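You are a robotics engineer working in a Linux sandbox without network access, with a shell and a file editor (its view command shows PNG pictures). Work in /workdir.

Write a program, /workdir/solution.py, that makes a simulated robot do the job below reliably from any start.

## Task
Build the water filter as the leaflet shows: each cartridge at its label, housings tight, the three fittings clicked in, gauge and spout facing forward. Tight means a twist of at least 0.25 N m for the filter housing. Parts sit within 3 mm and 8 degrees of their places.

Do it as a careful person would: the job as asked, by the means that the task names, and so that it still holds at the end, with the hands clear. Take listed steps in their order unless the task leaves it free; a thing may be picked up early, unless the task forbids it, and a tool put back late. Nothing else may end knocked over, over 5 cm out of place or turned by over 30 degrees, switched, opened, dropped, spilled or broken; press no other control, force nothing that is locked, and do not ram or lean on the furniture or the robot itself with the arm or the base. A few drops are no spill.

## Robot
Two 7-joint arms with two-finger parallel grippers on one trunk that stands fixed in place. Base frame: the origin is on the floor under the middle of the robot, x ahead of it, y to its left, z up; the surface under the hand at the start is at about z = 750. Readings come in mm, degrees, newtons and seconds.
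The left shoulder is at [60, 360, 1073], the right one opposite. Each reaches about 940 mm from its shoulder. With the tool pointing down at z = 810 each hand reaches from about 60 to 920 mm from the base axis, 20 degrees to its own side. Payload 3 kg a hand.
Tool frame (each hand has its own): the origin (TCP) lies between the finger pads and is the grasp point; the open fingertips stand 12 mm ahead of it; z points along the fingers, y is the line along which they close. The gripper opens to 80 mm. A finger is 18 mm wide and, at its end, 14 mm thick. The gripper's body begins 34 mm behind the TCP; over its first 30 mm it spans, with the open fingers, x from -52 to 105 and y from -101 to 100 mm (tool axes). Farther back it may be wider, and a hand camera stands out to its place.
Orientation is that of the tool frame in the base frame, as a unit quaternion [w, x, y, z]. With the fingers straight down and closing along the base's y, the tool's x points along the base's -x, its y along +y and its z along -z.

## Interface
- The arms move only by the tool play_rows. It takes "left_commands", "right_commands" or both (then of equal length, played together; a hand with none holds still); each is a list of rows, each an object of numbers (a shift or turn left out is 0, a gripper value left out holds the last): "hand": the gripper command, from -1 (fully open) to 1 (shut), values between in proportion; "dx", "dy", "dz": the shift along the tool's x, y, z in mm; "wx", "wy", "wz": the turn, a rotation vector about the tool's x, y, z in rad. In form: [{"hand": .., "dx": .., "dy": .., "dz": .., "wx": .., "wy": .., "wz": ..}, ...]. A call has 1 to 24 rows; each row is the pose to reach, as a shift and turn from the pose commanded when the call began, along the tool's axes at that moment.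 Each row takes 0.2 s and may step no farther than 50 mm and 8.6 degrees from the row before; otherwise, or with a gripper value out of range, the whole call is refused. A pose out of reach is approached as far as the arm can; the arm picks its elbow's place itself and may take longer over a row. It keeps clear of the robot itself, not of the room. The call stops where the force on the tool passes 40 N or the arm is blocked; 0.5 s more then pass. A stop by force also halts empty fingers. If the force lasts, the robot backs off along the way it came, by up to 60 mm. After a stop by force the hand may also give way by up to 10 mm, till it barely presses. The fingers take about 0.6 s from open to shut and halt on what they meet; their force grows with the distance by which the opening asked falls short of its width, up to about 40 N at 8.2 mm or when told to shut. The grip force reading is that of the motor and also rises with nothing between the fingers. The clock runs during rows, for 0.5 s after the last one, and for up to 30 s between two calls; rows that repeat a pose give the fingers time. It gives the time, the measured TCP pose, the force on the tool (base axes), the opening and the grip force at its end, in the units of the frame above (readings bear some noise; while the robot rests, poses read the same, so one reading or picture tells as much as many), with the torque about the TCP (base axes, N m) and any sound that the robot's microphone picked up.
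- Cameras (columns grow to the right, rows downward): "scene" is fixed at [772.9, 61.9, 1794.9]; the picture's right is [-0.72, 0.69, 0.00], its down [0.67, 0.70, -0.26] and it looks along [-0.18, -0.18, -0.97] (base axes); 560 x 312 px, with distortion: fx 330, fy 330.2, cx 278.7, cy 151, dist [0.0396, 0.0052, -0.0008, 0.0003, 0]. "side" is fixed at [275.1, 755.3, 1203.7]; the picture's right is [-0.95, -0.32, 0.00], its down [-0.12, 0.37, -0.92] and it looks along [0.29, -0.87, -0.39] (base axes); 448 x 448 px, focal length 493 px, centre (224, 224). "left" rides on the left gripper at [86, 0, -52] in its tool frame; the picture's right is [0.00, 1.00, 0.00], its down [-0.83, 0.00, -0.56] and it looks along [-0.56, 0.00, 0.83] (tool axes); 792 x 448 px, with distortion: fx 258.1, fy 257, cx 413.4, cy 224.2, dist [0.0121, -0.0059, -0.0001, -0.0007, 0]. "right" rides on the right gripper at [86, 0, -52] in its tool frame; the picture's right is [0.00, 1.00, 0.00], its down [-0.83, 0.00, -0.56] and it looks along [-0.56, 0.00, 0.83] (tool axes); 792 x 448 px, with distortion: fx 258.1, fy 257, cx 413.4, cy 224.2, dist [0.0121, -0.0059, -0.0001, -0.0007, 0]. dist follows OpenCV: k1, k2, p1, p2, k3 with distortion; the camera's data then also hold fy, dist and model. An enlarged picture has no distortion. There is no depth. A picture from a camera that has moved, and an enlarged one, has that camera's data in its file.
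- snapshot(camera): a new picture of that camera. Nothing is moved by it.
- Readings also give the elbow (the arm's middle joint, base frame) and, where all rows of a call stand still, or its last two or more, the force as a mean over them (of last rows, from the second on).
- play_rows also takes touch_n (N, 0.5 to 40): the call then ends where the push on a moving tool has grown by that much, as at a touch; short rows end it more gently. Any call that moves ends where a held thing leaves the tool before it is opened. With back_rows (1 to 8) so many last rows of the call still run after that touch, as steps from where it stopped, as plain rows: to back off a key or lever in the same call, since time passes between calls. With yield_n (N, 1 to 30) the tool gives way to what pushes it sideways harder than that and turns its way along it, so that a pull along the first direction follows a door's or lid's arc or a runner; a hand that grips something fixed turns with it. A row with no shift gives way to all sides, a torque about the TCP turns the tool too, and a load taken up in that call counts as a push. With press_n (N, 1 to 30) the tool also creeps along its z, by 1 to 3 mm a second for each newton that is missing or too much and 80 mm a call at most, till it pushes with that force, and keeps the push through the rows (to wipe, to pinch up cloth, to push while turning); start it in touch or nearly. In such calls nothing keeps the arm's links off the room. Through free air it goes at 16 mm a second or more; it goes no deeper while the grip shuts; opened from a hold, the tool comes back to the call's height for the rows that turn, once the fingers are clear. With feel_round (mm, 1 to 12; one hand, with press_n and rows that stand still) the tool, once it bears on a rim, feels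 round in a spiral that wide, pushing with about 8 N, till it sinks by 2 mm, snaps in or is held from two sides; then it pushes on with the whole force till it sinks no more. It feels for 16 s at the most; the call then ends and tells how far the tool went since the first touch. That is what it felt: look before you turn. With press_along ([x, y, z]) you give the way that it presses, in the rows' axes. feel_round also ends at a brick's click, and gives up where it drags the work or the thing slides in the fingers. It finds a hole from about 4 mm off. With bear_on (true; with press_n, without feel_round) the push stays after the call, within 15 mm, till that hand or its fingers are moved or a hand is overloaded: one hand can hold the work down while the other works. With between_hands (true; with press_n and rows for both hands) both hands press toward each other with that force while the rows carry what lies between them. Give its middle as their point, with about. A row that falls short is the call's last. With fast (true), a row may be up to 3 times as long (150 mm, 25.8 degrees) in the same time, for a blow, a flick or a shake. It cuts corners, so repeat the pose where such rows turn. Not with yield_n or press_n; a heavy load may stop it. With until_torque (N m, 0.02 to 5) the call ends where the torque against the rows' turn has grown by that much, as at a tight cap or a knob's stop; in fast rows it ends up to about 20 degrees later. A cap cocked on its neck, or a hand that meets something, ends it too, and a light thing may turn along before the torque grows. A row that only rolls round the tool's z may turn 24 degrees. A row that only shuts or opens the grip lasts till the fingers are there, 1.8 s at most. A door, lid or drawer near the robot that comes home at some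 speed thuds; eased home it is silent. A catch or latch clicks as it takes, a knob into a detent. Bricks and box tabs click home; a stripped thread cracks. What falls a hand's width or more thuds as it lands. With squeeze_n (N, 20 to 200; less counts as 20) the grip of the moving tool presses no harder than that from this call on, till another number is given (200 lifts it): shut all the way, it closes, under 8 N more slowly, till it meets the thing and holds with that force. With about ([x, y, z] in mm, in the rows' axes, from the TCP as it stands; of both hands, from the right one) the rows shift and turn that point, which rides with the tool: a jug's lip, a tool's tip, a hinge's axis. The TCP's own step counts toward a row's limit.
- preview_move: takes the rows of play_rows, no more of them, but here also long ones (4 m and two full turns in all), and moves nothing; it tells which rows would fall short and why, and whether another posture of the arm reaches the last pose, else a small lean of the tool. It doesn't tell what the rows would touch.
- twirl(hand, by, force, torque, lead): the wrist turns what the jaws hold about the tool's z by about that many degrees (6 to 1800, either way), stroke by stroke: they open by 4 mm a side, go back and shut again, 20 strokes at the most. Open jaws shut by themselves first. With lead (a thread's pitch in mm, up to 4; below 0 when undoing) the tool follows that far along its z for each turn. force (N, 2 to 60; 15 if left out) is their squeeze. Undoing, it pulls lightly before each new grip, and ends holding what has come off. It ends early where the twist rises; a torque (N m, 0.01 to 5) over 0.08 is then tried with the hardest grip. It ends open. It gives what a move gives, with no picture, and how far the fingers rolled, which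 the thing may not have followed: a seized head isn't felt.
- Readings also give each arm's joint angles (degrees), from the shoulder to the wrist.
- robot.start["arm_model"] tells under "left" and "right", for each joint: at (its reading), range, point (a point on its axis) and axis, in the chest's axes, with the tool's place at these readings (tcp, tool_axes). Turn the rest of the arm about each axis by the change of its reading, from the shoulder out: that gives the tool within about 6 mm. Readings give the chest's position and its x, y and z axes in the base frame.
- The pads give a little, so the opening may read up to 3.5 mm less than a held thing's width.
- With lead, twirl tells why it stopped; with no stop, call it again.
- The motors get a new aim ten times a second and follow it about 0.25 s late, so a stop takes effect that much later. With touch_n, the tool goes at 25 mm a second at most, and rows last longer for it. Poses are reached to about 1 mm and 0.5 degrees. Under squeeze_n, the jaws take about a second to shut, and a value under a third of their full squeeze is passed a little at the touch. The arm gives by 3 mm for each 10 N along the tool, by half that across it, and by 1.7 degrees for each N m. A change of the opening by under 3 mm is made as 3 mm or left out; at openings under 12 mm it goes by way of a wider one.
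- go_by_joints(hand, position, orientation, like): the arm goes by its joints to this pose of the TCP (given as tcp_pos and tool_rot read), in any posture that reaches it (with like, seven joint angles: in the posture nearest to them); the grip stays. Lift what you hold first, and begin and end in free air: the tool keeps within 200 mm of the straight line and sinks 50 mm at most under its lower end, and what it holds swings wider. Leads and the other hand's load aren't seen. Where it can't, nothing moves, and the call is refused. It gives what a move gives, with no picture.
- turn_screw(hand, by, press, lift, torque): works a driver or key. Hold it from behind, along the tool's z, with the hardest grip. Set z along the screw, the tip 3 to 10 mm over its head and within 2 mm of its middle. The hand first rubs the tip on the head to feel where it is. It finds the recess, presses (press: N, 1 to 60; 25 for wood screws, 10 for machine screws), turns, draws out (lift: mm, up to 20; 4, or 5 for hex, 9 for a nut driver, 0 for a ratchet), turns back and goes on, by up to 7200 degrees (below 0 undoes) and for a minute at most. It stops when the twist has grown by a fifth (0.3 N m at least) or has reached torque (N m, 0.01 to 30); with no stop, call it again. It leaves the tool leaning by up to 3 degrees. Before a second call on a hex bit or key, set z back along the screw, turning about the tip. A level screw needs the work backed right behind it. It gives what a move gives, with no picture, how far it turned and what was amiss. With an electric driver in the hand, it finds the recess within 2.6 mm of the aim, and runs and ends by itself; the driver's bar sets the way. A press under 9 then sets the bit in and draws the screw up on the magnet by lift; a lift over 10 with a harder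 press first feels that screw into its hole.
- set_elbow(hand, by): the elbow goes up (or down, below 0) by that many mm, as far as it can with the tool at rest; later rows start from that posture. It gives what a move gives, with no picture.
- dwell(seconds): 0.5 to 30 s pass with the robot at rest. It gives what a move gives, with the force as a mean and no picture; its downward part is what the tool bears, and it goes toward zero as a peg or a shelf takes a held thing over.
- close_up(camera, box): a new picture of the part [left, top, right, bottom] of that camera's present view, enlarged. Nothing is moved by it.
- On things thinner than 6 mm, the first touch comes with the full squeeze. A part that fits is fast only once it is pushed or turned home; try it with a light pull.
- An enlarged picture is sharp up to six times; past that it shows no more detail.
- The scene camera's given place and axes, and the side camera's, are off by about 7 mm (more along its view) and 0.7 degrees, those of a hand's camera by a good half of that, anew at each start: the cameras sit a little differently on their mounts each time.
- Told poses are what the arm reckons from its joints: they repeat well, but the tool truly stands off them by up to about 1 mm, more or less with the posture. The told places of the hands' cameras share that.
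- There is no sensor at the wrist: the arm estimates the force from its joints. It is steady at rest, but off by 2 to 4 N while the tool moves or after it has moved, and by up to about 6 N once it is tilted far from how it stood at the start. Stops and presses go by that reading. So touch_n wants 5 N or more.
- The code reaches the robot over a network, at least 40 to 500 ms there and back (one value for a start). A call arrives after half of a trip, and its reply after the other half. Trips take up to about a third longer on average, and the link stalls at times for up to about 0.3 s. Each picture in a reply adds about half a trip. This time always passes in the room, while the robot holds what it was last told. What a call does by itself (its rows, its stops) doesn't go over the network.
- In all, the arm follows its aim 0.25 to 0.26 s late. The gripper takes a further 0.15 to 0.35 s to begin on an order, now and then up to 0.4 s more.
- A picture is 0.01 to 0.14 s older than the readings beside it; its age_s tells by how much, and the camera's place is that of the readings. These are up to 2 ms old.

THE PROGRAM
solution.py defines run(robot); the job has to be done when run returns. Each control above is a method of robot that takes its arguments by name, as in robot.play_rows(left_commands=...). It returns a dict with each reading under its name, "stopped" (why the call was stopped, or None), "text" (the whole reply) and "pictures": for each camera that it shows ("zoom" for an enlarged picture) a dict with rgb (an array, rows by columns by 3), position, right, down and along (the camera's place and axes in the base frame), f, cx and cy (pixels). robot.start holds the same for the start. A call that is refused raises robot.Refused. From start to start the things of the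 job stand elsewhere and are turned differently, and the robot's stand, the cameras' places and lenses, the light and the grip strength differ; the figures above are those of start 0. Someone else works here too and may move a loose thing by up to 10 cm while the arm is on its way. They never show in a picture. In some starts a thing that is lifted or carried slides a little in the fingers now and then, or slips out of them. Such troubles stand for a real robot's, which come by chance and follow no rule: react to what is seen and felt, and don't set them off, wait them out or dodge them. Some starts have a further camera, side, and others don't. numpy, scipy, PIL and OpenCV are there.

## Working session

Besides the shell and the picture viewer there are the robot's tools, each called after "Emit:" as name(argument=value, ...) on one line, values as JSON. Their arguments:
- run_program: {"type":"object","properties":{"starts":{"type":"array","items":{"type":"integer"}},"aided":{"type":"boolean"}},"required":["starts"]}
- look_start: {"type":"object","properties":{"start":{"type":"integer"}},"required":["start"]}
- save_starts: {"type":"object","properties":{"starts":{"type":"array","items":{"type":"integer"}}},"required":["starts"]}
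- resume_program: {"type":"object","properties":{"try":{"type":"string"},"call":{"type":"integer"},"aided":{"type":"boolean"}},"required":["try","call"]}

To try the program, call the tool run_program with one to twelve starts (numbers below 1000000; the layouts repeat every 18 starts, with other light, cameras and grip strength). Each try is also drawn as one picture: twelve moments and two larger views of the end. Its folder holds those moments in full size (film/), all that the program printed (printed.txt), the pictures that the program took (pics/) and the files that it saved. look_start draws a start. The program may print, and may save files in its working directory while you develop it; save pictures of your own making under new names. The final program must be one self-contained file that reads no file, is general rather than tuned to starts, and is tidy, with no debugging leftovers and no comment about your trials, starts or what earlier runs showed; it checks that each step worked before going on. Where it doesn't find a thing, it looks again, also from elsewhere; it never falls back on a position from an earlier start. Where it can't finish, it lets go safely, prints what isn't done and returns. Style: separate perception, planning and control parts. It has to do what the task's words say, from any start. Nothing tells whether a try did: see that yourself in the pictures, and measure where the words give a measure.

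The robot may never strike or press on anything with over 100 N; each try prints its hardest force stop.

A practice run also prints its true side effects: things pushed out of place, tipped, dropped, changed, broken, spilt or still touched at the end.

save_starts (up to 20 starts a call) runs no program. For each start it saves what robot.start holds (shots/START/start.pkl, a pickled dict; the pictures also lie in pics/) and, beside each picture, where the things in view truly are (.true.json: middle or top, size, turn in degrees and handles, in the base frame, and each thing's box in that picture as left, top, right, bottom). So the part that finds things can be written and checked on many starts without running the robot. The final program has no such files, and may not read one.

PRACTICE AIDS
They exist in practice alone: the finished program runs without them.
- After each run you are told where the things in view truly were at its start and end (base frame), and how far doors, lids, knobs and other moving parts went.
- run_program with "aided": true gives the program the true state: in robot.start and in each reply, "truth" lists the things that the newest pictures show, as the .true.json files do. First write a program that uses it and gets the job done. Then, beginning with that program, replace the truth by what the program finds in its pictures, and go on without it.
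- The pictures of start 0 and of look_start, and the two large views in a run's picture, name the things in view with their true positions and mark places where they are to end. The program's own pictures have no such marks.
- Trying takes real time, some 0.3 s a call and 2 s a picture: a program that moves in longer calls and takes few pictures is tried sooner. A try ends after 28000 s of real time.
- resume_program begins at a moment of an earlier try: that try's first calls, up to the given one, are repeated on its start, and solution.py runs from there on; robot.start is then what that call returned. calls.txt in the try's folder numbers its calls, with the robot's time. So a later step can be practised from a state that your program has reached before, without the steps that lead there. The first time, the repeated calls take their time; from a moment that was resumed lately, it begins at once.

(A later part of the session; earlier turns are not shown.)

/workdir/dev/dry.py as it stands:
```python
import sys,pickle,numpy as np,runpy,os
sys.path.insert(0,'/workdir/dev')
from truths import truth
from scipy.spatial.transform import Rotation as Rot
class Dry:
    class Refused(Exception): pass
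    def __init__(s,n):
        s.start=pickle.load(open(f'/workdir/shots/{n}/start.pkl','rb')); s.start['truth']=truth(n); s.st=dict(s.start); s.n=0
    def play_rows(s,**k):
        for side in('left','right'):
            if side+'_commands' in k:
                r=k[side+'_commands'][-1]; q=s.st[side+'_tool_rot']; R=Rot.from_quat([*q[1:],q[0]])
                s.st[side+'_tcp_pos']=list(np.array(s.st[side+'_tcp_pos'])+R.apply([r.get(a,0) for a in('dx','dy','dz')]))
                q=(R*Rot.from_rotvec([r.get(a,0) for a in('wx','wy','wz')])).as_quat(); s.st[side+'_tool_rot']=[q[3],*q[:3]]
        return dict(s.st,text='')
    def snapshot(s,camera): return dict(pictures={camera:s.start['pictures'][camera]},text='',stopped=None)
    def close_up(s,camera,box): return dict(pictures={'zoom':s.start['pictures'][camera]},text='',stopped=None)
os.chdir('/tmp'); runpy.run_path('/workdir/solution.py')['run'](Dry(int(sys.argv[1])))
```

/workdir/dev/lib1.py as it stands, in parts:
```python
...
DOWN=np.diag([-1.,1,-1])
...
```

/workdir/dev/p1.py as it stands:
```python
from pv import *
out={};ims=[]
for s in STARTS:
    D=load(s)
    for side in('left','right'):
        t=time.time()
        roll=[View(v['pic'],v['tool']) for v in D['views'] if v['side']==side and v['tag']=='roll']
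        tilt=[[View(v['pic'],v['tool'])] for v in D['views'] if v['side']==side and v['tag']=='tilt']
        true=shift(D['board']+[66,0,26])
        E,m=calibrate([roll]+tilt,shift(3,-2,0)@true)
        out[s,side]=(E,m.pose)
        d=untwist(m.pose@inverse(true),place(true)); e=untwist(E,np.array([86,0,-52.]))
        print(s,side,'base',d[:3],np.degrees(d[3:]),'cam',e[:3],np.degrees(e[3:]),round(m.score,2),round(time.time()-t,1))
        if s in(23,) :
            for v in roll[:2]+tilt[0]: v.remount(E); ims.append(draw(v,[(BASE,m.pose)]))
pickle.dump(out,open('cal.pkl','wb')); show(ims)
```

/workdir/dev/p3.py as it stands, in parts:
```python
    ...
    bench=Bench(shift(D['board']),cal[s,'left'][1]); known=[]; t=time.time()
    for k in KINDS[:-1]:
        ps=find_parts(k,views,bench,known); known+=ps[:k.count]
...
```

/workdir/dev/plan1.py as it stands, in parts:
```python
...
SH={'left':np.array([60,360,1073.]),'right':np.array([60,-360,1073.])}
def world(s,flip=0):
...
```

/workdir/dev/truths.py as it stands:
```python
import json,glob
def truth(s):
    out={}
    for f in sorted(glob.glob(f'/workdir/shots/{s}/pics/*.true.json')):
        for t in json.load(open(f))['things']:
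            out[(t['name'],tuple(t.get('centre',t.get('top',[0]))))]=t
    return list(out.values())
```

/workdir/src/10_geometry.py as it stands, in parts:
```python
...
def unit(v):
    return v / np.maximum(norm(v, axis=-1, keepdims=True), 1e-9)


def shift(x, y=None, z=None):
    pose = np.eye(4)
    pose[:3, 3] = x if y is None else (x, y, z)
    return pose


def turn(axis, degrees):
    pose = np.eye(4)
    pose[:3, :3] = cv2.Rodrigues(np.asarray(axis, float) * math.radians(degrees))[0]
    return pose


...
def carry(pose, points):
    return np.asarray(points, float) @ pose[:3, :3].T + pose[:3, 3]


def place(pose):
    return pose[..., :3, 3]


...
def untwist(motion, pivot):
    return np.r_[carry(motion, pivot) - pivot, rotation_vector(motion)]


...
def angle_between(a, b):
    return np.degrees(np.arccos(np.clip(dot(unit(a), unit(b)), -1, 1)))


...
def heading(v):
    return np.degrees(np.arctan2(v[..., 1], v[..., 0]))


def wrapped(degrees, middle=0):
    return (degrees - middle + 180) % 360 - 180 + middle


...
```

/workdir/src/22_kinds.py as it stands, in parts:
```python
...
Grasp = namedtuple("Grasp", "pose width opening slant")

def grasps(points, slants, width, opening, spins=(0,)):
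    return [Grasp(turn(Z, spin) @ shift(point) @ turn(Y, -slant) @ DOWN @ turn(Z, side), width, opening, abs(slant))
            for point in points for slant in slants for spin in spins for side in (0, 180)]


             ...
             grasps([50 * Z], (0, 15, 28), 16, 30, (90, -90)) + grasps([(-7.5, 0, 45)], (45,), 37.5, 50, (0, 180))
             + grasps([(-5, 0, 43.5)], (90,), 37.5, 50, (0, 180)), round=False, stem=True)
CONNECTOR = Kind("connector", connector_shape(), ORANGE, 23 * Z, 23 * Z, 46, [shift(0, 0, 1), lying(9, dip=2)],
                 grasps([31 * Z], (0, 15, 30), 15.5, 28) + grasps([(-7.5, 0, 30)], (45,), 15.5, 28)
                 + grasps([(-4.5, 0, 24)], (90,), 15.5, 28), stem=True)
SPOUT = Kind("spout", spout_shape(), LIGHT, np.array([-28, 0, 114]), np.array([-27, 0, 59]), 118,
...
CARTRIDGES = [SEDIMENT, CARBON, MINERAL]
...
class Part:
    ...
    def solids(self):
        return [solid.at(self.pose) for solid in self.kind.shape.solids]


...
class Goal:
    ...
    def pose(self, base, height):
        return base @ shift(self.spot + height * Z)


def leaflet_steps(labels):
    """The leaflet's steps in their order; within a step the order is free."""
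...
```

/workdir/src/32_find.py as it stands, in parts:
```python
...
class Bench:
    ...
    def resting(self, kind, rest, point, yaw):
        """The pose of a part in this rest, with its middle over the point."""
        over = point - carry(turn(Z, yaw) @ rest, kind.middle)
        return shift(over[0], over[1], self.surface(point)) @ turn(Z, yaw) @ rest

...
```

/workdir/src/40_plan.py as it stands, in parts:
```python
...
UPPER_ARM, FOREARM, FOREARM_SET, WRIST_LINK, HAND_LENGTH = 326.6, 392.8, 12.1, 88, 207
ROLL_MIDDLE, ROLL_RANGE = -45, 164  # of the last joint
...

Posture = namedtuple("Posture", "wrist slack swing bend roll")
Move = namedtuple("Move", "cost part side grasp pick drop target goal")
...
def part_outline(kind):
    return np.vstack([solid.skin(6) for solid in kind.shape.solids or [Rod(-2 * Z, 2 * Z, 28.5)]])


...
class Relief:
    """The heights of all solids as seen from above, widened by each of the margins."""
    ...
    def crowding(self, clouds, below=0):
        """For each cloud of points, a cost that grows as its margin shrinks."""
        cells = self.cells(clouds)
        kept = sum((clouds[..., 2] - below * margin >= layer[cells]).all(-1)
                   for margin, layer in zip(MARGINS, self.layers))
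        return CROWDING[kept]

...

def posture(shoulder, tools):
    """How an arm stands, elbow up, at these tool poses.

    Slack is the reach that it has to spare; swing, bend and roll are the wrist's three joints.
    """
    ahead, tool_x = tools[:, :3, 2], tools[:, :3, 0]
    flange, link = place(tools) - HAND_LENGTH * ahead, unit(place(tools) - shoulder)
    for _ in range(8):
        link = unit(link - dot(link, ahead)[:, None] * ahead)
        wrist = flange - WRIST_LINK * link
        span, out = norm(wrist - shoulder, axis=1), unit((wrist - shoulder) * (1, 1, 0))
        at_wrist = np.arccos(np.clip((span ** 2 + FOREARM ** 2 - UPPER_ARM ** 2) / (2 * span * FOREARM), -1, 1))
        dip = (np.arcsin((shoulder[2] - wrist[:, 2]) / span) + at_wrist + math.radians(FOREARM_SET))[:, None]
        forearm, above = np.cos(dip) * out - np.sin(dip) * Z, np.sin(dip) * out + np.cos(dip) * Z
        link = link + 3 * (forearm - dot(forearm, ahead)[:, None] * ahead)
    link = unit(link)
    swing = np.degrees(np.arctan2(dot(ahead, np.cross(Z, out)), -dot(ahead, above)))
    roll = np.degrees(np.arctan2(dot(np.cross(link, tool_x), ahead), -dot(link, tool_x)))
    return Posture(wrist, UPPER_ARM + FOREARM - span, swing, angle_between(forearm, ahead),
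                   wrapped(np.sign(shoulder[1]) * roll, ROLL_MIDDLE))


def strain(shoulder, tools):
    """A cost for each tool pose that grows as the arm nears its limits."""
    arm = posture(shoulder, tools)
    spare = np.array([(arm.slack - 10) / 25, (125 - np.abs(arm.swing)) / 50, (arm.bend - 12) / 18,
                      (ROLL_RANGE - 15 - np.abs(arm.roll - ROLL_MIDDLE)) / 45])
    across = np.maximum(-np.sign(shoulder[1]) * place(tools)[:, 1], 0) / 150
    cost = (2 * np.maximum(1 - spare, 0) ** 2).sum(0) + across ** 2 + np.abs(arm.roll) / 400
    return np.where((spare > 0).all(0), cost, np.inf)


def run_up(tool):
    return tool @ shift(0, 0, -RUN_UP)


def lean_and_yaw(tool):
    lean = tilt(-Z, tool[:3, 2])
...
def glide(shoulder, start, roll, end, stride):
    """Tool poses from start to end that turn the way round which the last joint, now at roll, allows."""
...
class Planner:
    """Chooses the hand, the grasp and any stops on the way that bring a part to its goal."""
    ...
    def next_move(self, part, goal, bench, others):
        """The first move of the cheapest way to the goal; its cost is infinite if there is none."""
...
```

View /workdir/pics/a.png

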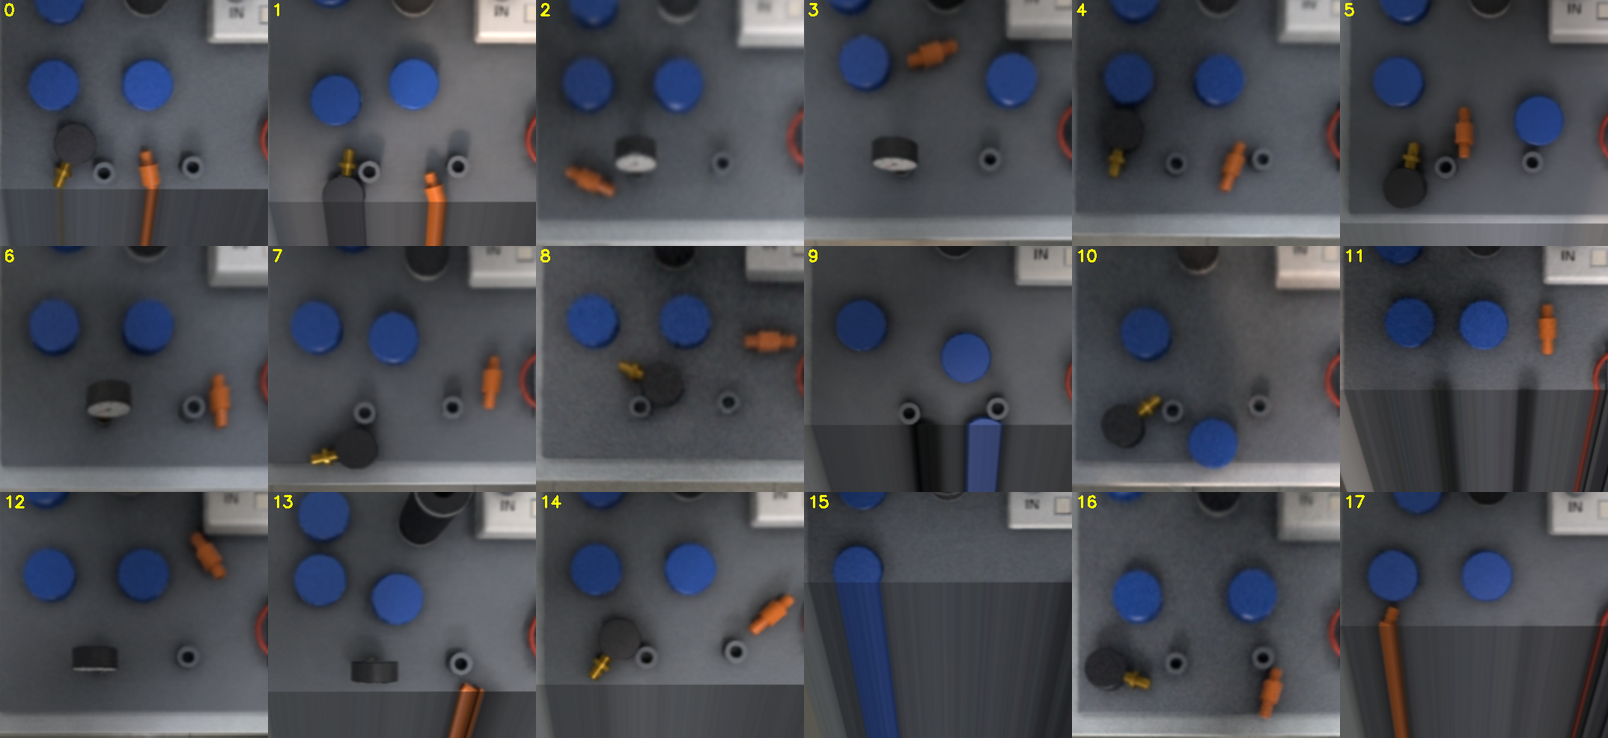

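```bash
cd /workdir && python - <<'E'
p='src/22_kinds.py'; s=open(p).read()
s=s.replace('''def grasps(points, slants, width, opening, spins=(0,)):
    return [Grasp(turn(Z, spin) @ shift(point) @ turn(Y, -slant) @ DOWN @ turn(Z, side), width, opening, abs(slant))
            for point in points for slant in slants for spin in spins for side in (0, 180)]
''','''def grasps(points, slants, width, opening, spins=(0,), rolls=(0,)):
    """Grasps at points of a part, spun about the part's axis and rolled about the tool's."""
    return [Grasp(turn(Z, spin) @ shift(point) @ turn(Y, -slant) @ DOWN @ turn(Z, roll + side),
                  width, opening, abs(slant))
            for point, slant, spin, roll, side in itertools.product(points, slants, spins, rolls, (0, 180))]
''')
s=s.replace('''grasps([(-5, 0, 43.5)], (90,), 37.5, 50, (0, 180)), round''','''grasps([(-5, 0, 43.5)], (90,), 37.5, 50, (0, 180), range(-45, 46, 15)), round''')
s=s.replace('''grasps([(-4.5, 0, 24)], (90,), 15.5, 28), stem=True)''','''grasps([(-4.5, 0, z) for z in (14, 23, 32)], (90,), 15.8, 26)
                 + grasps([(-4.5, 0, 23)], (90,), 45, 56, rolls=(90,)), stem=True)''')
open(p,'w').write(s)
E
cat > dev/plan2.py <<'E'
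from plan1 import *
rng=np.random.default_rng(int(sys.argv[1]))
for s in range(18):
  for rep in range(2):
    bench,loose=world(s); P=Planner(SH); steps=leaflet_steps(CARTRIDGES)
    placed=[Part(g.kind,g.pose(bench.base,g.home)) for st in steps[:4] for g in st]
    loose=[p for p in loose if p.kind.stem]
    for p in loose:
        if not p.upright:
            for k in range(300):
                q=bench.resting(p.kind,p.kind.rests[-1],p.middle+rng.normal(0,1+k/30,3),rng.uniform(0,360))
                if np.isfinite(Relief(bench.solids([o for o in loose if o is not p]+placed)).crowding(carry(q,part_outline(p.kind)*[.8,.8,1])[None]+2*Z)[0]): break
            p.pose=q
    step=list(steps[4]); n=0; out=[]
    while step and n<8:
        n+=1
        for g in step:
            m=[P.next_move(p,g,bench,[o for o in loose+placed if o is not p]) for p in loose if p.kind is g.kind][0]
            if np.isfinite(m.cost): break
        else: out.append(f'FAIL {g.kind.name} {m.part.middle-place(bench.board)} {heading(m.part.pose[:3,2]):.0f}'); break
        txt=f"{m.part.kind.name[:1]}{m.side[0].upper()}{m.cost:.0f}s{m.grasp.slant}"
        if m.goal: loose.remove(m.part); placed.append(Part(g.kind,g.pose(bench.base,g.home))); step.remove(g)
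        else: m.part.pose=m.target
        out.append(txt)
    print(s,*out,end=' | ',flush=True)
E
cd dev && (python plan2.py 0 > /tmp/a0 & python plan2.py 1 > /tmp/a1; wait); cat /tmp/a0 /tmp/a1 | tr '|' '\n' | grep -E 'FAIL|[LR](2[3-9]|3[0-9])'; cat /tmp/a0 /tmp/a1 | tr '|' '\n' | wc -l
```

```text
 0 gR24s90 gL13s45 gR4s0 cL11s45 
 1 gR19s45 gR3s0 cR25s90 cL10s45 
 4 gL18s45 gL4s15 FAIL connector [-126.5   202.99    8.2 ] -166 
 4 gL14s45 gL4s15 FAIL connector [-129.25  202.39    8.2 ] 6 
 5 gL23s90 gL13s45 gL4s15 cL14s90 cL9s45 
 6 gL4s15 FAIL connector [-110.58  149.35    8.2 ] 23 
 6 gL4s15 FAIL connector [-110.32  150.51    8.2 ] -148 
 7 gR28s90 gR16s45 gL4s15 cL16s90 cL10s45 
 9 gR27s90 gR16s45 gL4s15 FAIL connector [ -92.87 -162.88    8.2 ] -31 
 9 gL14s45 gL4s15 FAIL connector [ -92.76 -162.82    8.2 ] -167 
 10 gL14s45 gL4s15 cL24s90 cL10s45 
 12 gL4s15 FAIL connector [-28.19 157.52   8.2 ] -117 
 13 gL4s15 FAIL connector [-154.39  153.75    8.2 ] 109 
 13 gL4s15 cR33s90 cL19s90 cL10s45 
 14 gR28s90 gR16s45 gL4s15 cL16s90 cL10s45 
 14 gR29s90 gR16s45 gL4s15 cL16s90 cL10s45 
 15 gR23s90 gL13s45 gR4s0 cL12s45 
 16 gL14s45 gL4s15 cR34s90 cR18s90 cL13s45 
 16 gL14s45 gL4s15 FAIL connector [-153.63  167.39    8.2 ] 83 
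 17 gR23s45 gL4s15 cL10s45 
 17 gR28s90 gR17s45 gL4s15 FAIL connector [-96.2  305.64   8.2 ] 175 
 0 gR23s90 gL13s45 gR4s0 cL14s45 
 0 gR25s90 gL13s45 gR4s0 cR22s90 cL10s45 
 6 gL4s15 FAIL connector [-112.55  147.55    8.2 ] 34 
 6 gL4s15 FAIL connector [-112.58  146.89    8.2 ] 41 
 7 gR26s90 gR16s45 gL4s15 FAIL connector [-96.73 139.86   8.2 ] -138 
 7 gR26s90 gR16s45 gL4s15 cL16s90 cL10s45 
 9 gR29s90 gR16s45 gL4s15 cL18s90 cL10s45 
 9 gR34s90 gR16s45 gL4s15 FAIL connector [ -92.03 -162.52    8.2 ] 178 
 12 gL4s15 FAIL connector [-29.22 156.46   8.2 ] 44 
 13 gL4s15 cR23s90 cL10s45 
 13 gL4s15 FAIL connector [-153.46  154.12    8.2 ] 90 
 14 gR28s90 gR16s45 gL4s15 cL17s90 cL10s45 
 14 gR27s90 gR16s45 gL4s15 cL18s90 cL10s45 
 15 gR23s90 gL13s45 gR4s0 cL20s90 cL10s45 
 16 gL14s45 gL4s15 cR27s90 cR18s90 cL13s45 
 16 gL15s45 gL4s15 FAIL connector [-152.67  167.59    8.2 ] -102 
 17 gR25s45 gL4s15 cL10s45 
 17 gR27s90 gR17s45 gL4s15 cL12s45 
72
```

```bash
cd /workdir && cat > dev/x1.py <<'E'

def tool_of(rep,side):
    q=rep[side+'_tool_rot']; T=shift(rep[side+'_tcp_pos']); T[:3,:3]=Rotation.from_quat([*q[1:],q[0]]).as_matrix(); return T
def rows_of(T,poses):
    return [dict(zip(('dx','dy','dz','wx','wy','wz'),map(float,untwist(inverse(T)@p,0*Z)))) for p in poses]
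def run(robot):
    import pickle
    SH=np.array([60,360,1073.]); rep=robot.start; log=[]
    def go(T):
        nonlocal rep
        path=list(glide(SH,tool_of(rep,'left'),rep['left_joint angles'][6],T,45)[1:])
        while path:
            rep=robot.play_rows(left_commands=rows_of(tool_of(rep,'left'),path[:20])); path=path[20:]
        return gap(tool_of(rep,'left'),T)
    def pose(r,z,lean,d,yaw): return shift(SH*[1,1,0]+[r*.966,-r*.259,z])@turn(Z,d-15)@turn(Y,-lean)@turn(Z,yaw)@DOWN
    for r in (400,520,680):
        for lean,d in [(0,0),(20,0),(45,0),(45,30),(45,60),(45,90),(45,135),(45,-30),(45,-60),(45,-90)]:
            yaw=0 if lean<40 else 180
            home=pose(r,930,0,0,-15); go(home)
            low=pose(r,770,lean,d,yaw); T=pose(r,930,lean,d,yaw)
            path=glide(SH,tool_of(rep,'left'),rep['left_joint angles'][6],T,45)
            way=list(path[np.linspace(0,len(path)-1,5).astype(int)[1:]])+[low]
            try: pv=robot.preview_move(left_commands=rows_of(tool_of(rep,'left'),way))['text']
            except robot.Refused as e: pv='REFUSED '+str(e)
            g=go(T); q=rep['left_joint angles']; P=posture(SH,T[None]); Pl=posture(SH,low[None])
            print(r,lean,d,'err %.0f %.0f'%g,'q',np.round(q).astype(int).tolist(),'model',[int(v[0]) for v in P[2:]],'low',[int(v[0]) for v in Pl[2:]],'ok' if 'every row' in pv else pv[:90].replace('\n',' '))
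            log.append((r,lean,d,T,q,rep['left_elbow'],pv,rep['text']))
    pickle.dump(log,open('log.pkl','wb'))
E
cat src/10*.py src/2*.py src/3*.py src/40*.py dev/x1.py > solution.py && python - <<'E'
import sys; sys.argv=['','6']
src=open('/workdir/dev/dry.py').read().replace("    def snapshot","    def preview_move(s,**k): return dict(text='every row')\n    def snapshot")
open('/workdir/dev/dry.py','w').write(src)
E
python dev/dry.py 6 | head -3
```

```text
400 0 0 err 0 0 q [1, -3, 0, 126, 0, 57, 0] model [0, 36, 0] low [0, 7, 0] ok
400 20 0 err 0 0 q [1, -3, 0, 126, 0, 57, 0] model [0, 6, 0] low [179, 0, -180] ok
400 45 0 err 0 0 q [1, -3, 0, 126, 0, 57, 0] model [179, 8, 0] low [179, 36, 0] ok
```

Emit:
run_program(starts=[6], aided=true)

```text
start 6: the program crashed; ended at 21 s after 12 calls; force stops 0; side effects: none; picture: runs/017_start6/film.png
truly, at the start (base frame, mm): sealing ring middle [645.0, 150.0, 765.0], turned -90.0 degrees; sediment cartridge middle [886.0, 238.0, 793.0], turned 3.0 degrees; end cap middle [791.0, 353.0, 761.0], turned 103.0 degrees; sealing ring middle [645.0, 65.0, 765.0], turned -90.0 degrees; carbon cartridge middle [780.0, 280.0, 793.0], turned -90.0 degrees; end cap middle [695.0, 365.0, 761.0], turned -90.0 degrees; sealing ring middle [645.0, -20.0, 765.0], turned -90.0 degrees; mineral cartridge middle [860.0, 360.0, 793.0], turned -90.0 degrees; end cap middle [695.0, 280.0, 761.0], turned -90.0 degrees; filter housing middle [850.0, -150.0, 802.0], turned -90.0 degrees; filter housing middle [850.0, -235.0, 802.0], turned -90.0 degrees; filter housing middle [770.0, -192.0, 802.0], turned -90.0 degrees; hose connector middle [627.0, 215.0, 763.0], turned -94.0 degrees; pressure gauge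 middle [615.0, 320.0, 787.0], turned -90.0 degrees; spout middle [642.0, -170.0, 815.0], turned -90.0 degrees; old toothbrush middle [830.0, -410.0, 758.0], turned -86.0 degrees
truly, at the end (base frame, mm): sealing ring middle [645.0, 150.0, 765.0], turned -90.0 degrees; sediment cartridge middle [886.0, 238.0, 793.0], turned 3.0 degrees; end cap middle [791.0, 353.0, 761.0], turned 103.0 degrees; sealing ring middle [645.0, 65.0, 765.0], turned -90.0 degrees; carbon cartridge middle [780.0, 280.0, 793.0], turned -90.0 degrees; end cap middle [695.0, 365.0, 761.0], turned -90.0 degrees; sealing ring middle [645.0, -20.0, 765.0], turned -90.0 degrees; mineral cartridge middle [860.0, 360.0, 793.0], turned -90.0 degrees; end cap middle [695.0, 280.0, 761.0], turned -90.0 degrees; filter housing middle [850.0, -150.0, 802.0], turned -90.0 degrees; filter housing middle [850.0, -235.0, 802.0], turned -90.0 degrees; filter housing middle [770.0, -192.0, 802.0], turned -90.0 degrees; hose connector middle [627.0, 215.0, 763.0], turned -94.0 degrees; pressure gauge middle [615.0, 320.0, 787.0], turned -90.0 degrees; spout middle [642.0, -170.0, 815.0], turned -90.0 degrees; old toothbrush middle [830.0, -410.0, 758.0], turned -86.0 degrees
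400 0 0 err 1 1 q [8, -11, 8, 155, 2, 36, -1] model [0, 36, 0] low [0, 7, 0] ok
400 20 0 err 1 0 q [10, -15, 7, 168, 7, 7, -5] model [0, 6, 0] low [179, 0, -180] ok
400 45 0 err 3 16 q [88, -13, -66, 174, 26, -33, -190] model [179, 8, 0] low [179, 36, 0] left hand would fall short: row 5 (row 5: joint 5 at its end (1 is at the shoulder); short
Traceback (most recent call last):
  File "solution.py", line 1040, in run
    home=pose(r,930,0,0,-15); go(home)
                              ~~^^^^^^
  File "solution.py", line 1034, in go
    rep=robot.play_rows(left_commands=rows_of(tool_of(rep,'left'),path[:20])); path=path[20:]
Refused: row 1 steps farther than a row can; nothing moved
```

```bash
cd /workdir && python - <<'E'
p='dev/x1.py'; s=open(p).read()
s=s.replace('''        path=list(glide(SH,tool_of(rep,'left'),rep['left_joint angles'][6],T,45)[1:])
        while path:
            rep=robot.play_rows(left_commands=rows_of(tool_of(rep,'left'),path[:20])); path=path[20:]
''','''        for k in range(4):
            path=list(glide(SH,tool_of(rep,'left'),rep['left_joint angles'][6],T,45)[1:])
            rep=robot.play_rows(left_commands=rows_of(tool_of(rep,'left'),path[:20]))
            if len(path)<=20: break
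''')
s=s.replace("for r in (400,520,680):","for r in (680,530,410):").replace("            yaw=0 if","            if r<600 and (lean,d)==(45,0) or r<450 and lean==45 and abs(d)<40: continue\n            yaw=0 if")
s=s.replace("pv[:90]","pv[27:100]")
open(p,'w').write(s)
E
cat src/10*.py src/2*.py src/3*.py src/40*.py dev/x1.py > solution.py && python dev/dry.py 6 | wc -l
```

```text
26
```

Emit:
run_program(starts=[6], aided=true)

```text
start 6: the program ran to its end; ended at 235 s after 102 calls; force stops 0; side effects: none; picture: runs/018_start6/film.png
truly, at the start (base frame, mm): sealing ring middle [645.0, 150.0, 765.0], turned -90.0 degrees; sediment cartridge middle [886.0, 238.0, 793.0], turned 3.0 degrees; end cap middle [791.0, 353.0, 761.0], turned 103.0 degrees; sealing ring middle [645.0, 65.0, 765.0], turned -90.0 degrees; carbon cartridge middle [780.0, 280.0, 793.0], turned -90.0 degrees; end cap middle [695.0, 365.0, 761.0], turned -90.0 degrees; sealing ring middle [645.0, -20.0, 765.0], turned -90.0 degrees; mineral cartridge middle [860.0, 360.0, 793.0], turned -90.0 degrees; end cap middle [695.0, 280.0, 761.0], turned -90.0 degrees; filter housing middle [850.0, -150.0, 802.0], turned -90.0 degrees; filter housing middle [850.0, -235.0, 802.0], turned -90.0 degrees; filter housing middle [770.0, -192.0, 802.0], turned -90.0 degrees; hose connector middle [627.0, 215.0, 763.0], turned -94.0 degrees; pressure gauge middle [615.0, 320.0, 787.0], turned -90.0 degrees; spout middle [642.0, -170.0, 815.0], turned -90.0 degrees; old toothbrush middle [830.0, -410.0, 758.0], turned -86.0 degrees
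truly, at the end (base frame, mm): sealing ring middle [645.0, 150.0, 765.0], turned -90.0 degrees; sediment cartridge middle [886.0, 238.0, 793.0], turned 3.0 degrees; end cap middle [791.0, 353.0, 761.0], turned 103.0 degrees; sealing ring middle [645.0, 65.0, 765.0], turned -90.0 degrees; carbon cartridge middle [780.0, 280.0, 793.0], turned -90.0 degrees; end cap middle [695.0, 365.0, 761.0], turned -90.0 degrees; sealing ring middle [645.0, -20.0, 765.0], turned -90.0 degrees; mineral cartridge middle [860.0, 360.0, 793.0], turned -90.0 degrees; end cap middle [695.0, 280.0, 761.0], turned -90.0 degrees; filter housing middle [850.0, -150.0, 802.0], turned -90.0 degrees; filter housing middle [850.0, -235.0, 802.0], turned -90.0 degrees; filter housing middle [770.0, -192.0, 802.0], turned -90.0 degrees; hose connector middle [627.0, 215.0, 763.0], turned -94.0 degrees; pressure gauge middle [615.0, 320.0, 787.0], turned -90.0 degrees; spout middle [642.0, -170.0, 815.0], turned -90.0 degrees; old toothbrush middle [830.0, -410.0, 758.0], turned -86.0 degrees
680 0 0 err 1 0 q [11, 31, 5, 96, -3, 53, 2] model [0, 53, 0] low [0, 38, 0] ok
680 20 0 err 1 0 q [11, 25, 4, 113, -4, 22, 2] model [0, 22, 0] low [0, 6, 0] ok
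680 45 0 err 1 0 q [41, 35, -39, 115, -61, -23, -111] model [-69, 6, -59] low [179, 5, 0] ok
680 45 30 err 1 0 q [15, 25, -1, 112, -87, 20, -72] model [86, 20, -71] low [110, 21, -45] ok
680 45 60 err 0 0 q [20, 28, 2, 106, -66, 47, -65] model [64, 45, -65] low [76, 41, -50] ok
680 45 90 err 2 0 q [23, 38, 4, 88, -49, 73, -56] model [47, 71, -56] low [51, 63, -47] ok
680 45 135 err 2 0 q [25, 73, -4, 25, -25, 119, -42] model [28, 117, -41] low [26, 106, -35]  row 5 (row 5: the arm is stretched; short by 40.0 mm and 0.0 degrees; no
680 45 -30 err 1 0 q [3, 26, 15, 113, 82, 15, 73] model [-86, 20, 71] low [-110, 21, 45] ok
680 45 -60 err 1 0 q [0, 29, 10, 107, 61, 43, 67] model [-64, 45, 65] low [-76, 41, 50] ok
680 45 -90 err 1 0 q [-1, 38, 7, 89, 43, 69, 58] model [-47, 71, 56] low [-51, 63, 47] ok
530 0 0 err 0 0 q [7, 9, 8, 130, -2, 41, 1] model [0, 40, 0] low [0, 20, 0] ok
530 20 0 err 0 0 q [7, 5, 8, 144, -2, 11, 1] model [0, 11, 0] low [-178, 10, 7] ok
530 45 30 err 1 0 q [10, 5, 4, 139, -106, 21, -52] model [105, 20, -52] low [130, 29, -21] ok
530 45 60 err 0 0 q [15, 8, 8, 136, -74, 44, -52] model [72, 43, -52] low [90, 40, -30] ok
530 45 90 err 1 0 q [18, 16, 10, 123, -52, 66, -45] model [50, 64, -45] low [58, 54, -31] ok
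530 45 135 err 0 0 q [17, 29, 9, 101, -28, 91, -24] model [24, 89, -26] low [25, 76, -21] ok
530 45 -30 err 1 0 q [3, 6, 13, 139, 105, 20, 52] model [-105, 20, 52] low [-130, 29, 21] ok
530 45 -60 err 1 0 q [-1, 8, 8, 136, 72, 43, 53] model [-72, 43, 53] low [-90, 40, 30] ok
530 45 -90 err 1 0 q [-2, 16, 5, 124, 49, 64, 46] model [-50, 64, 45] low [-58, 54, 31] ok
410 0 0 err 1 1 q [2, -10, 13, 153, 3, 37, -2] model [0, 36, 0] low [0, 8, 0] ok
410 20 0 err 1 0 q [6, -13, 12, 166, 12, 7, -9] model [0, 6, 0] low [0, 0, -180] ok
410 45 60 err 0 0 q [0, -10, 26, 157, -72, 40, -49] model [74, 43, -47] low [97, 42, -16] ok
410 45 90 err 1 0 q [8, -1, 23, 145, -50, 62, -40] model [50, 62, -39] low [63, 50, -19] ok
410 45 135 err 0 1 q [10, 11, 17, 128, -26, 83, -20] model [23, 81, -22] low [26, 64, -14] ok
410 45 -60 err 1 0 q [1, -9, 3, 156, 75, 44, 47] model [-74, 43, 47] low [-97, 42, 16] ok
410 45 -90 err 1 0 q [-3, -1, 2, 146, 50, 62, 39] model [-50, 62, 39] low [-63, 50, 19] ok
```

```bash
cd /workdir && python - <<'E'
p='src/40_plan.py'; s=open(p).read()
a=s.index('def posture'); b=s.index('def run_up')
s=s[:a]+'''def posture(shoulder, tools):
    """How an arm stands, elbow up, at these tool poses.

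    Span is the way from shoulder to wrist; swing, bend and roll are the wrist's three joints.
    """
    ahead, tool_x = tools[:, :3, 2], tools[:, :3, 0]
    flange, link = place(tools) - HAND_LENGTH * ahead, unit(place(tools) - shoulder)
    for _ in range(8):
        link = unit(link - dot(link, ahead)[:, None] * ahead)
        wrist = flange - WRIST_LINK * link
        span, out = norm(wrist - shoulder, axis=1), unit((wrist - shoulder) * (1, 1, 0))
        at_wrist = np.arccos(np.clip((span ** 2 + FOREARM ** 2 - UPPER_ARM ** 2) / (2 * span * FOREARM), -1, 1))
        dip = (np.arcsin((shoulder[2] - wrist[:, 2]) / span) + at_wrist + math.radians(FOREARM_SET))[:, None]
        forearm, above = np.cos(dip) * out - np.sin(dip) * Z, np.sin(dip) * out + np.cos(dip) * Z
        sideways = dot(ahead, np.cross(Z, out))
        # Leaning straight outward, the wrist bends back a little rather than swing round.
        pull = forearm + 0.35 * np.exp(-(sideways[:, None] / 0.2) ** 2) * above
        link = link + 3 * (pull - dot(pull, ahead)[:, None] * ahead)
    link = unit(link)
    swing = np.degrees(np.arctan2(sideways, dot(pull - ahead, above)))
    roll = np.degrees(np.arctan2(dot(np.cross(link, tool_x), ahead), -dot(link, tool_x)))
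    return Posture(wrist, span, swing, angle_between(forearm, ahead),
                   wrapped(np.sign(shoulder[1]) * roll, ROLL_MIDDLE))


def strain(shoulder, tools):
    """A cost for each tool pose that grows as the arm nears its limits."""
    arm = posture(shoulder, tools)
    spare = np.array([(UPPER_ARM + FOREARM - 10 - arm.span) / 25, (arm.span - 245) / 50,
                      (125 - np.abs(arm.swing)) / 50, arm.bend / 30 + 0.1,
                      (ROLL_RANGE - 12 - np.abs(arm.roll - ROLL_MIDDLE)) / 45])
    across = np.maximum(-np.sign(shoulder[1]) * place(tools)[:, 1], 0) / 150
    cost = (2 * np.maximum(1 - spare, 0) ** 2).sum(0) + across ** 2 + np.abs(arm.roll) / 400
    return np.where((spare > 0).all(0), cost, np.inf)


'''+s[b:]
s=s.replace('"wrist slack swing','"wrist span swing')
open(p,'w').write(s)
E
cd dev && (python plan2.py 0 > /tmp/a0 & python plan2.py 1 > /tmp/a1; wait); cat /tmp/a0 /tmp/a1 | tr '|' '\n' | grep -E 'FAIL|[LR](2[3-9]|3[0-9])'; cat /tmp/a0 /tmp/a1 | tr '|' '\n' | wc -l
```

```text
 1 gL18s90 gL12s45 gR3s0 cL24s90 cL10s45 
 4 gL17s45 gL4s15 FAIL connector [-126.5   202.99    8.2 ] -166 
 4 gL13s45 gL4s15 FAIL connector [-129.25  202.39    8.2 ] 6 
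 6 gL4s15 FAIL connector [-110.58  149.35    8.2 ] 23 
 6 gL4s15 FAIL connector [-110.32  150.51    8.2 ] -148 
 9 gL20s90 gL13s45 gL4s15 FAIL connector [ -92.87 -162.88    8.2 ] -31 
 9 gL14s45 gL4s15 FAIL connector [ -92.76 -162.82    8.2 ] -167 
 10 gL13s45 gL4s15 cL24s90 cL9s45 
 12 gL4s15 FAIL connector [-28.19 157.52   8.2 ] -117 
 13 gL4s15 FAIL connector [-154.39  153.75    8.2 ] 109 
 13 gL4s15 cL24s90 cL9s45 
 16 gL14s45 gL4s15 cL25s90 cL9s45 
 16 gL13s45 gL4s15 FAIL connector [-153.63  167.39    8.2 ] 83 
 6 gL4s15 FAIL connector [-112.55  147.55    8.2 ] 34 
 6 gL4s15 FAIL connector [-112.58  146.89    8.2 ] 41 
 7 gL19s90 gL13s45 gL4s15 FAIL connector [-96.73 139.86   8.2 ] -138 
 9 gL27s90 gL13s45 gL4s15 FAIL connector [ -92.03 -162.52    8.2 ] 178 
 12 gL4s15 FAIL connector [-29.22 156.46   8.2 ] 44 
 13 gL4s15 FAIL connector [-153.46  154.12    8.2 ] 90 
 16 gL14s45 gL4s15 FAIL connector [-152.67  167.59    8.2 ] -102 
72
```

```bash
cd /workdir && sed -i 's/grasps(\[(-4.5, 0, z) for z in (14, 23, 32)\], (90,), 15.8, 26)/grasps([(-5, 0, z) for z in (14, 23, 32)], (90,), 15.8, 25)/; s/grasps(\[(-4.5, 0, 23)\], (90,), 45, 56/grasps([(-6.8, 0, 23)], (90,), 45, 55/' src/22_kinds.py && cd dev && (python plan2.py 0 > /tmp/a0 & python plan2.py 1 > /tmp/a1; wait); cat /tmp/a0 /tmp/a1 | tr '|' '\n' | grep -E 'FAIL|[LR](2[3-9]|3[0-9])'; cat /tmp/a0 /tmp/a1 | tr '|' '\n' | wc -l
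```

```text
 9 gL27s90 gL13s45 gL4s15 cL17s90 cL9s45 
72
```

```bash
cd /workdir/dev && python p1.py | awk '{print}' | cut -c1-150 && sed -i 's|/{angle_between(p.pose\[:3,2\],Z)-cmp(D,p)\[0\]\[.tilt.\]:.0f}"|"+("" if p.upright or k is not HOUSINGS else f"/h{heading(p.pose[:3,2]):.0f}v{cmp(D,p)[0]['"'yaw'"']:.0f}")|' p3.py && sed -i 's/for k in KINDS\[:-1\]/for k in KINDS[:-1]/' p3.py && python p3.py | grep -o -E '^[0-9]+ board.*|hous[^;]*' && python p5.py housing
```

```text
18 left base [ 0.81 -1.33  0.08] [-0.09 -0.08  0.18] cam [-0.4  -1.   -0.56] [-0.21  0.21 -0.19] 0.63 0.2
18 right base [ 1.22 -0.25  0.05] [-0.1  -0.06 -0.14] cam [ 5.32  6.2  -3.52] [ 0.18 -0.06 -0.1 ] 0.65 0.2
20 left base [ 1.87 -1.06 -0.03] [-0.06 -0.05  0.09] cam [ 1.76 -0.94 -3.2 ] [ 0.03  0.17 -0.02] 0.61 0.2
20 right base [ 1.19 -1.38  0.06] [-0.11 -0.04 -0.11] cam [ 2.01  0.35 -0.25] [-0.08  0.16  0.05] 0.65 0.2
21 left base [ 0.08 -1.54 -0.04] [-0.03 -0.04 -0.09] cam [-0.47  0.5  -4.66] [-0.08  0.36  0.02] 0.65 0.2
21 right base [-0.49  0.82  0.41] [ 0.05 -0.09  0.09] cam [-2.61  0.26  5.05] [ 0.41  0.14 -0.29] 0.52 0.2
22 left base [ 0.07 -0.1   0.16] [ 0.09 -0.07  0.09] cam [-2.4  -6.52  2.69] [-0.3  -0.41  0.19] 0.64 0.2
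22 right base [1.34 0.5  0.25] [-0.08 -0.07 -0.32] cam [ 5.19 -1.24  7.9 ] [ 0.42 -0.2   0.42] 0.69 0.2
23 left base [ 1.63 -3.23  0.39] [0.06 0.07 0.07] cam [ 7.5  -0.36 -5.23] [-0.28  0.17  0.02] 0.43 0.2
23 right base [ 0.55 -0.26  0.08] [ 0.03 -0.06 -0.25] cam [-0.71 -0.75 -1.18] [-0.03  0.37  0.19] 0.62 0.2
25 left base [0.89 0.72 0.07] [-0.07 -0.01  0.22] cam [-2.12 -1.13  0.92] [-0.16  0.38  0.01] 0.63 0.2
25 right base [ 1.85 -1.19  0.17] [ 0.   -0.01 -0.4 ] cam [-5.3  -3.16  0.98] [-0.11  0.05 -0.05] 0.64 0.2
28 left base [ 1.98 -0.01  0.17] [0.04 0.   0.26] cam [-5.62  1.96  4.03] [-0.03  0.25 -0.46] 0.61 0.2
28 right base [-0.51 -1.    0.04] [-0.03  0.   -0.09] cam [-2.13 -0.66  1.02] [-0.11 -0.15  0.34] 0.66 0.2
33 left base [-1.15 -1.22  0.06] [-0.06 -0.17 -0.32] cam [ 6.52  1.58 -4.84] [-0.22  0.28  0.14] 0.64 0.2
33 right base [2.3  0.25 0.11] [ 0.02 -0.04 -0.21] cam [ 1.05  1.07 -5.01] [0.33 0.19 0.42] 0.63 0.2
18 board [-0.19 -4.25  1.62] -0.1 0.67 base [ 3.56 -4.5  -1.03] 0.1 0.67 6.0
hous 0.65/5mm/h-87v-90 0.58/6mm/h49v-133 0.51/2mm/h81v81 |
20 board [ 3.3  -0.85 -0.62] 0.1 0.68 base [ 4.92  0.37 -2.81] -0.0 0.72 5.4
hous 0.65/8mm/h11v-169 0.60/2mm/h-145v-145 0.60/1mm |
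21 board [12.33 -1.48 -4.08] 0.7 0.7 base [-0.05 -1.37 -2.66] 0.3 0.7 5.4
hous 0.67/3mm/h-85v-87 0.65/3mm/h20v21 0.55/4mm |
22 board [4.38 5.59 3.53] 0.1 0.53 base [-4.21  6.68  2.14] 0.4 0.55 6.0
hous 0.54/2mm 0.50/1mm/h-26v-27 0.50/2mm |
23 board [ 0.48  0.79 -0.  ] 0.2 0.62 base [2.01 0.97 1.88] 0.3 0.61 6.2
hous 0.70/2mm/h-63v-65 0.56/1mm 0.46/2mm/h39v41 |
25 board [-0.62  2.06  0.69] 0.3 0.74 base [-2.22  0.94  3.37] -0.5 0.71 5.9
hous 0.70/3mm/h-47v-47 0.64/2mm 0.61/1mm |
28 board [-5.14 -0.48  1.15] -0.0 0.73 base [-5.58 -2.3   4.23] 0.5 0.61 6.5
hous 0.57/3mm 0.53/2mm 0.47/1mm/h-134v-133 |
33 board [1.92 2.25 0.47] 0.1 0.63 base [ 4.34 -0.2  -0.35] 0.2 0.73 6.2
hous 0.63/3mm/h1v180 0.59/7mm/h18v-163 0.57/3mm |
ring | 18:0.93(-1.2,-0.5,0.1) 0° | 18:0.94(-0.7,0.6,0.0) 0° | 20:0.92(-0.9,-0.1,0.2) 0° | 20:0.92(-0.9,0.3,-0.1) 0° | 21:0.92(-0.6,-0.1,0.1) 0° | 21:0.92(-1.0,-0.9,-0.0) 1° | 22:0.92(-1.2,-1.1,0.1) 0° | 22:0.93(-1.1,0.4,-0.2) 0° | 23:0.93(-0.3,1.8,-0.8) 1° | 23:0.91(-0.5,0.5,0.0) 0° | 25:0.92(-0.5,-0.6,0.1) 0° | 25:0.92(-0.8,0.8,-0.1) 0° | 28:0.93(-0.3,-1.2,0.1) 0° | 28:0.91(-0.4,0.0,0.1) 0° | 33:0.94(-1.3,0.9,0.0) 0° | 33:0.94(-0.8,0.7,0.0) 0°
sediment | 18:0.76(-1.5,0.1,-0.1) 0° | 20:0.68(-1.0,-0.9,0.3) -0° | 21:0.80(-1.8,0.6,0.4) 1° | 22:0.76(-1.3,-0.5,0.9) 0° | 23:0.71(-1.4,2.1,-0.5) 1° | 25:0.74(-1.6,-1.1,0.1) 0° | 28:0.73(-1.5,-0.7,0.9) 1° | 33:0.67(-1.0,0.2,0.3) -1°
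carbon | 18:0.89(-1.4,-0.4,0.1) 0° | 20:0.81(-1.3,-0.4,0.1) 0° | 21:0.89(-1.3,-0.1,0.1) 0° | 22:0.84(-1.2,-0.7,0.1) 0° | 23:0.75(-0.8,1.8,-0.7) 1° | 25:0.85(-0.7,-0.7,0.1) 0° | 28:0.85(-0.6,-1.1,0.1) 0° | 33:0.89(-1.4,0.8,-0.1) 1°
mineral | 18:0.88(-1.2,-0.6,0.0) 0° | 20:0.89(-0.8,-0.6,0.1) 0° | 21:0.90(-0.7,-0.2,0.2) 0° | 22:0.90(-0.8,-0.8,0.2) 0° | 23:0.87(-0.5,2.3,-0.7) 1° | 25:0.86(-0.5,-0.6,0.1) 0° | 28:0.88(-0.5,-0.7,-0.0) 0° | 33:0.86(-1.4,0.6,-0.2) 1°
cap | 18:0.93(-1.0,-0.1,-0.0) 0° | 18:0.92(-0.7,-0.2,-0.0) 0° | 20:0.94(-1.5,-0.7,0.1) 0° | 20:0.94(-0.8,-0.6,0.1) 0° | 21:0.93(-1.1,0.0,0.1) 0° | 21:0.94(-1.2,-0.1,0.1) 0° | 22:0.93(-0.8,-0.6,-0.0) 0° | 22:0.87(-0.9,-0.9,-0.0) 0° | 23:0.91(-0.6,1.7,-0.7) 0° | 23:0.90(-0.4,1.9,-0.7) 0° | 25:0.93(-0.8,-0.7,-0.0) 0° | 25:0.92(-0.6,-0.4,0.0) 0° | 28:0.92(-0.8,-1.1,0.0) 0° | 28:0.93(-0.6,-1.1,-0.0) 0° | 33:0.95(-1.1,0.4,-0.1) 0° | 33:0.93(-1.0,0.5,-0.1) 0°
connector | 18:0.89(-1.1,-0.9,0.1) 0° ax-80 | 20:0.69(-2.3,0.6,3.7) 9° ax93 | 21:0.83(-0.8,-0.1,0.2) 0° ax-80 | 22:0.87(-0.6,-0.9,-0.0) -0° ax80 | 23:0.83(-0.4,2.3,-0.3) 0° ax80 | 25:0.85(-1.6,-0.9,0.1) 0° ax-80 | 28:0.80(-0.5,-1.5,0.1) -0° ax81
gauge | 18:0.68(-0.5,-0.2,0.0) -0° | 20:0.63(-1.0,-0.5,-0.2) 0° | 21:0.63(-0.6,-0.2,-0.2) 1° | 22:0.59(-0.7,-0.5,0.0) 0° | 23:0.71(1.0,1.8,-4.5) -3° | 25:0.00(35.1,-285.2,23.9) -91° | 28:0.77(-0.2,-1.3,0.0) -1° | 33:0.65(-0.8,0.0,-2.0) 3°
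housing | 18:0.53(-1.4,-0.0,-0.5) 1° ax-0 | 18:0.55(-1.6,1.0,0.5) 2° ax-175 | 18:0.57(-2.3,2.8,1.9) 1° ax0 | 20:0.72(-1.3,0.3,0.8) 1° | 20:0.58(5.5,2.9,-4.0) -1° ax-178 | 20:0.48(-2.0,-0.0,-0.3) 1° ax-0 | 21:0.67(-1.3,-0.5,0.7) 0° | 21:0.45(-2.4,4.2,-1.2) 1° ax-179 | 21:0.69(-2.5,-0.7,2.6) 1° ax-0 | 22:0.76(-0.6,0.7,0.6) 1° | 22:0.49(-0.4,0.3,-0.4) 1° ax0 | 22:0.53(-1.4,0.5,0.5) 1° | 23:0.62(-1.0,-0.4,-0.6) 1° ax-0 | 23:0.64(-1.0,-0.1,0.8) 0° | 23:0.63(0.2,-0.0,-0.2) 1° ax-1 | 25:0.76(-1.3,0.4,0.8) 0° | 25:0.72(-1.0,0.6,0.8) 0° | 25:0.57(-1.9,0.1,1.0) 3° ax-0 | 28:0.73(-0.9,0.1,0.9) 0° | 28:0.72(-0.9,0.1,1.0) 0° | 28:0.50(-2.9,-0.6,2.1) 1° ax-0 | 33:0.53(4.7,2.6,-0.7) 1° ax-179 | 33:0.59(-3.7,0.9,1.8) 0° ax-1 | 33:0.69(-1.7,0.3,0.7) 1°
spout | 18:0.74(-1.5,0.5,-0.0) -1° | 20:0.74(-1.9,-0.4,-0.1) -1° | 21:0.68(-1.1,-1.2,-0.5) -1° | 22:0.74(-1.9,0.1,-0.3) -1° | 23:0.76(-1.2,-0.4,-0.1) -1° | 25:0.68(3.3,0.7,-0.2) -1° | 28:0.76(-1.5,-0.4,-0.1) -1° | 33:0.75(-1.7,0.5,-0.2) -1°
```

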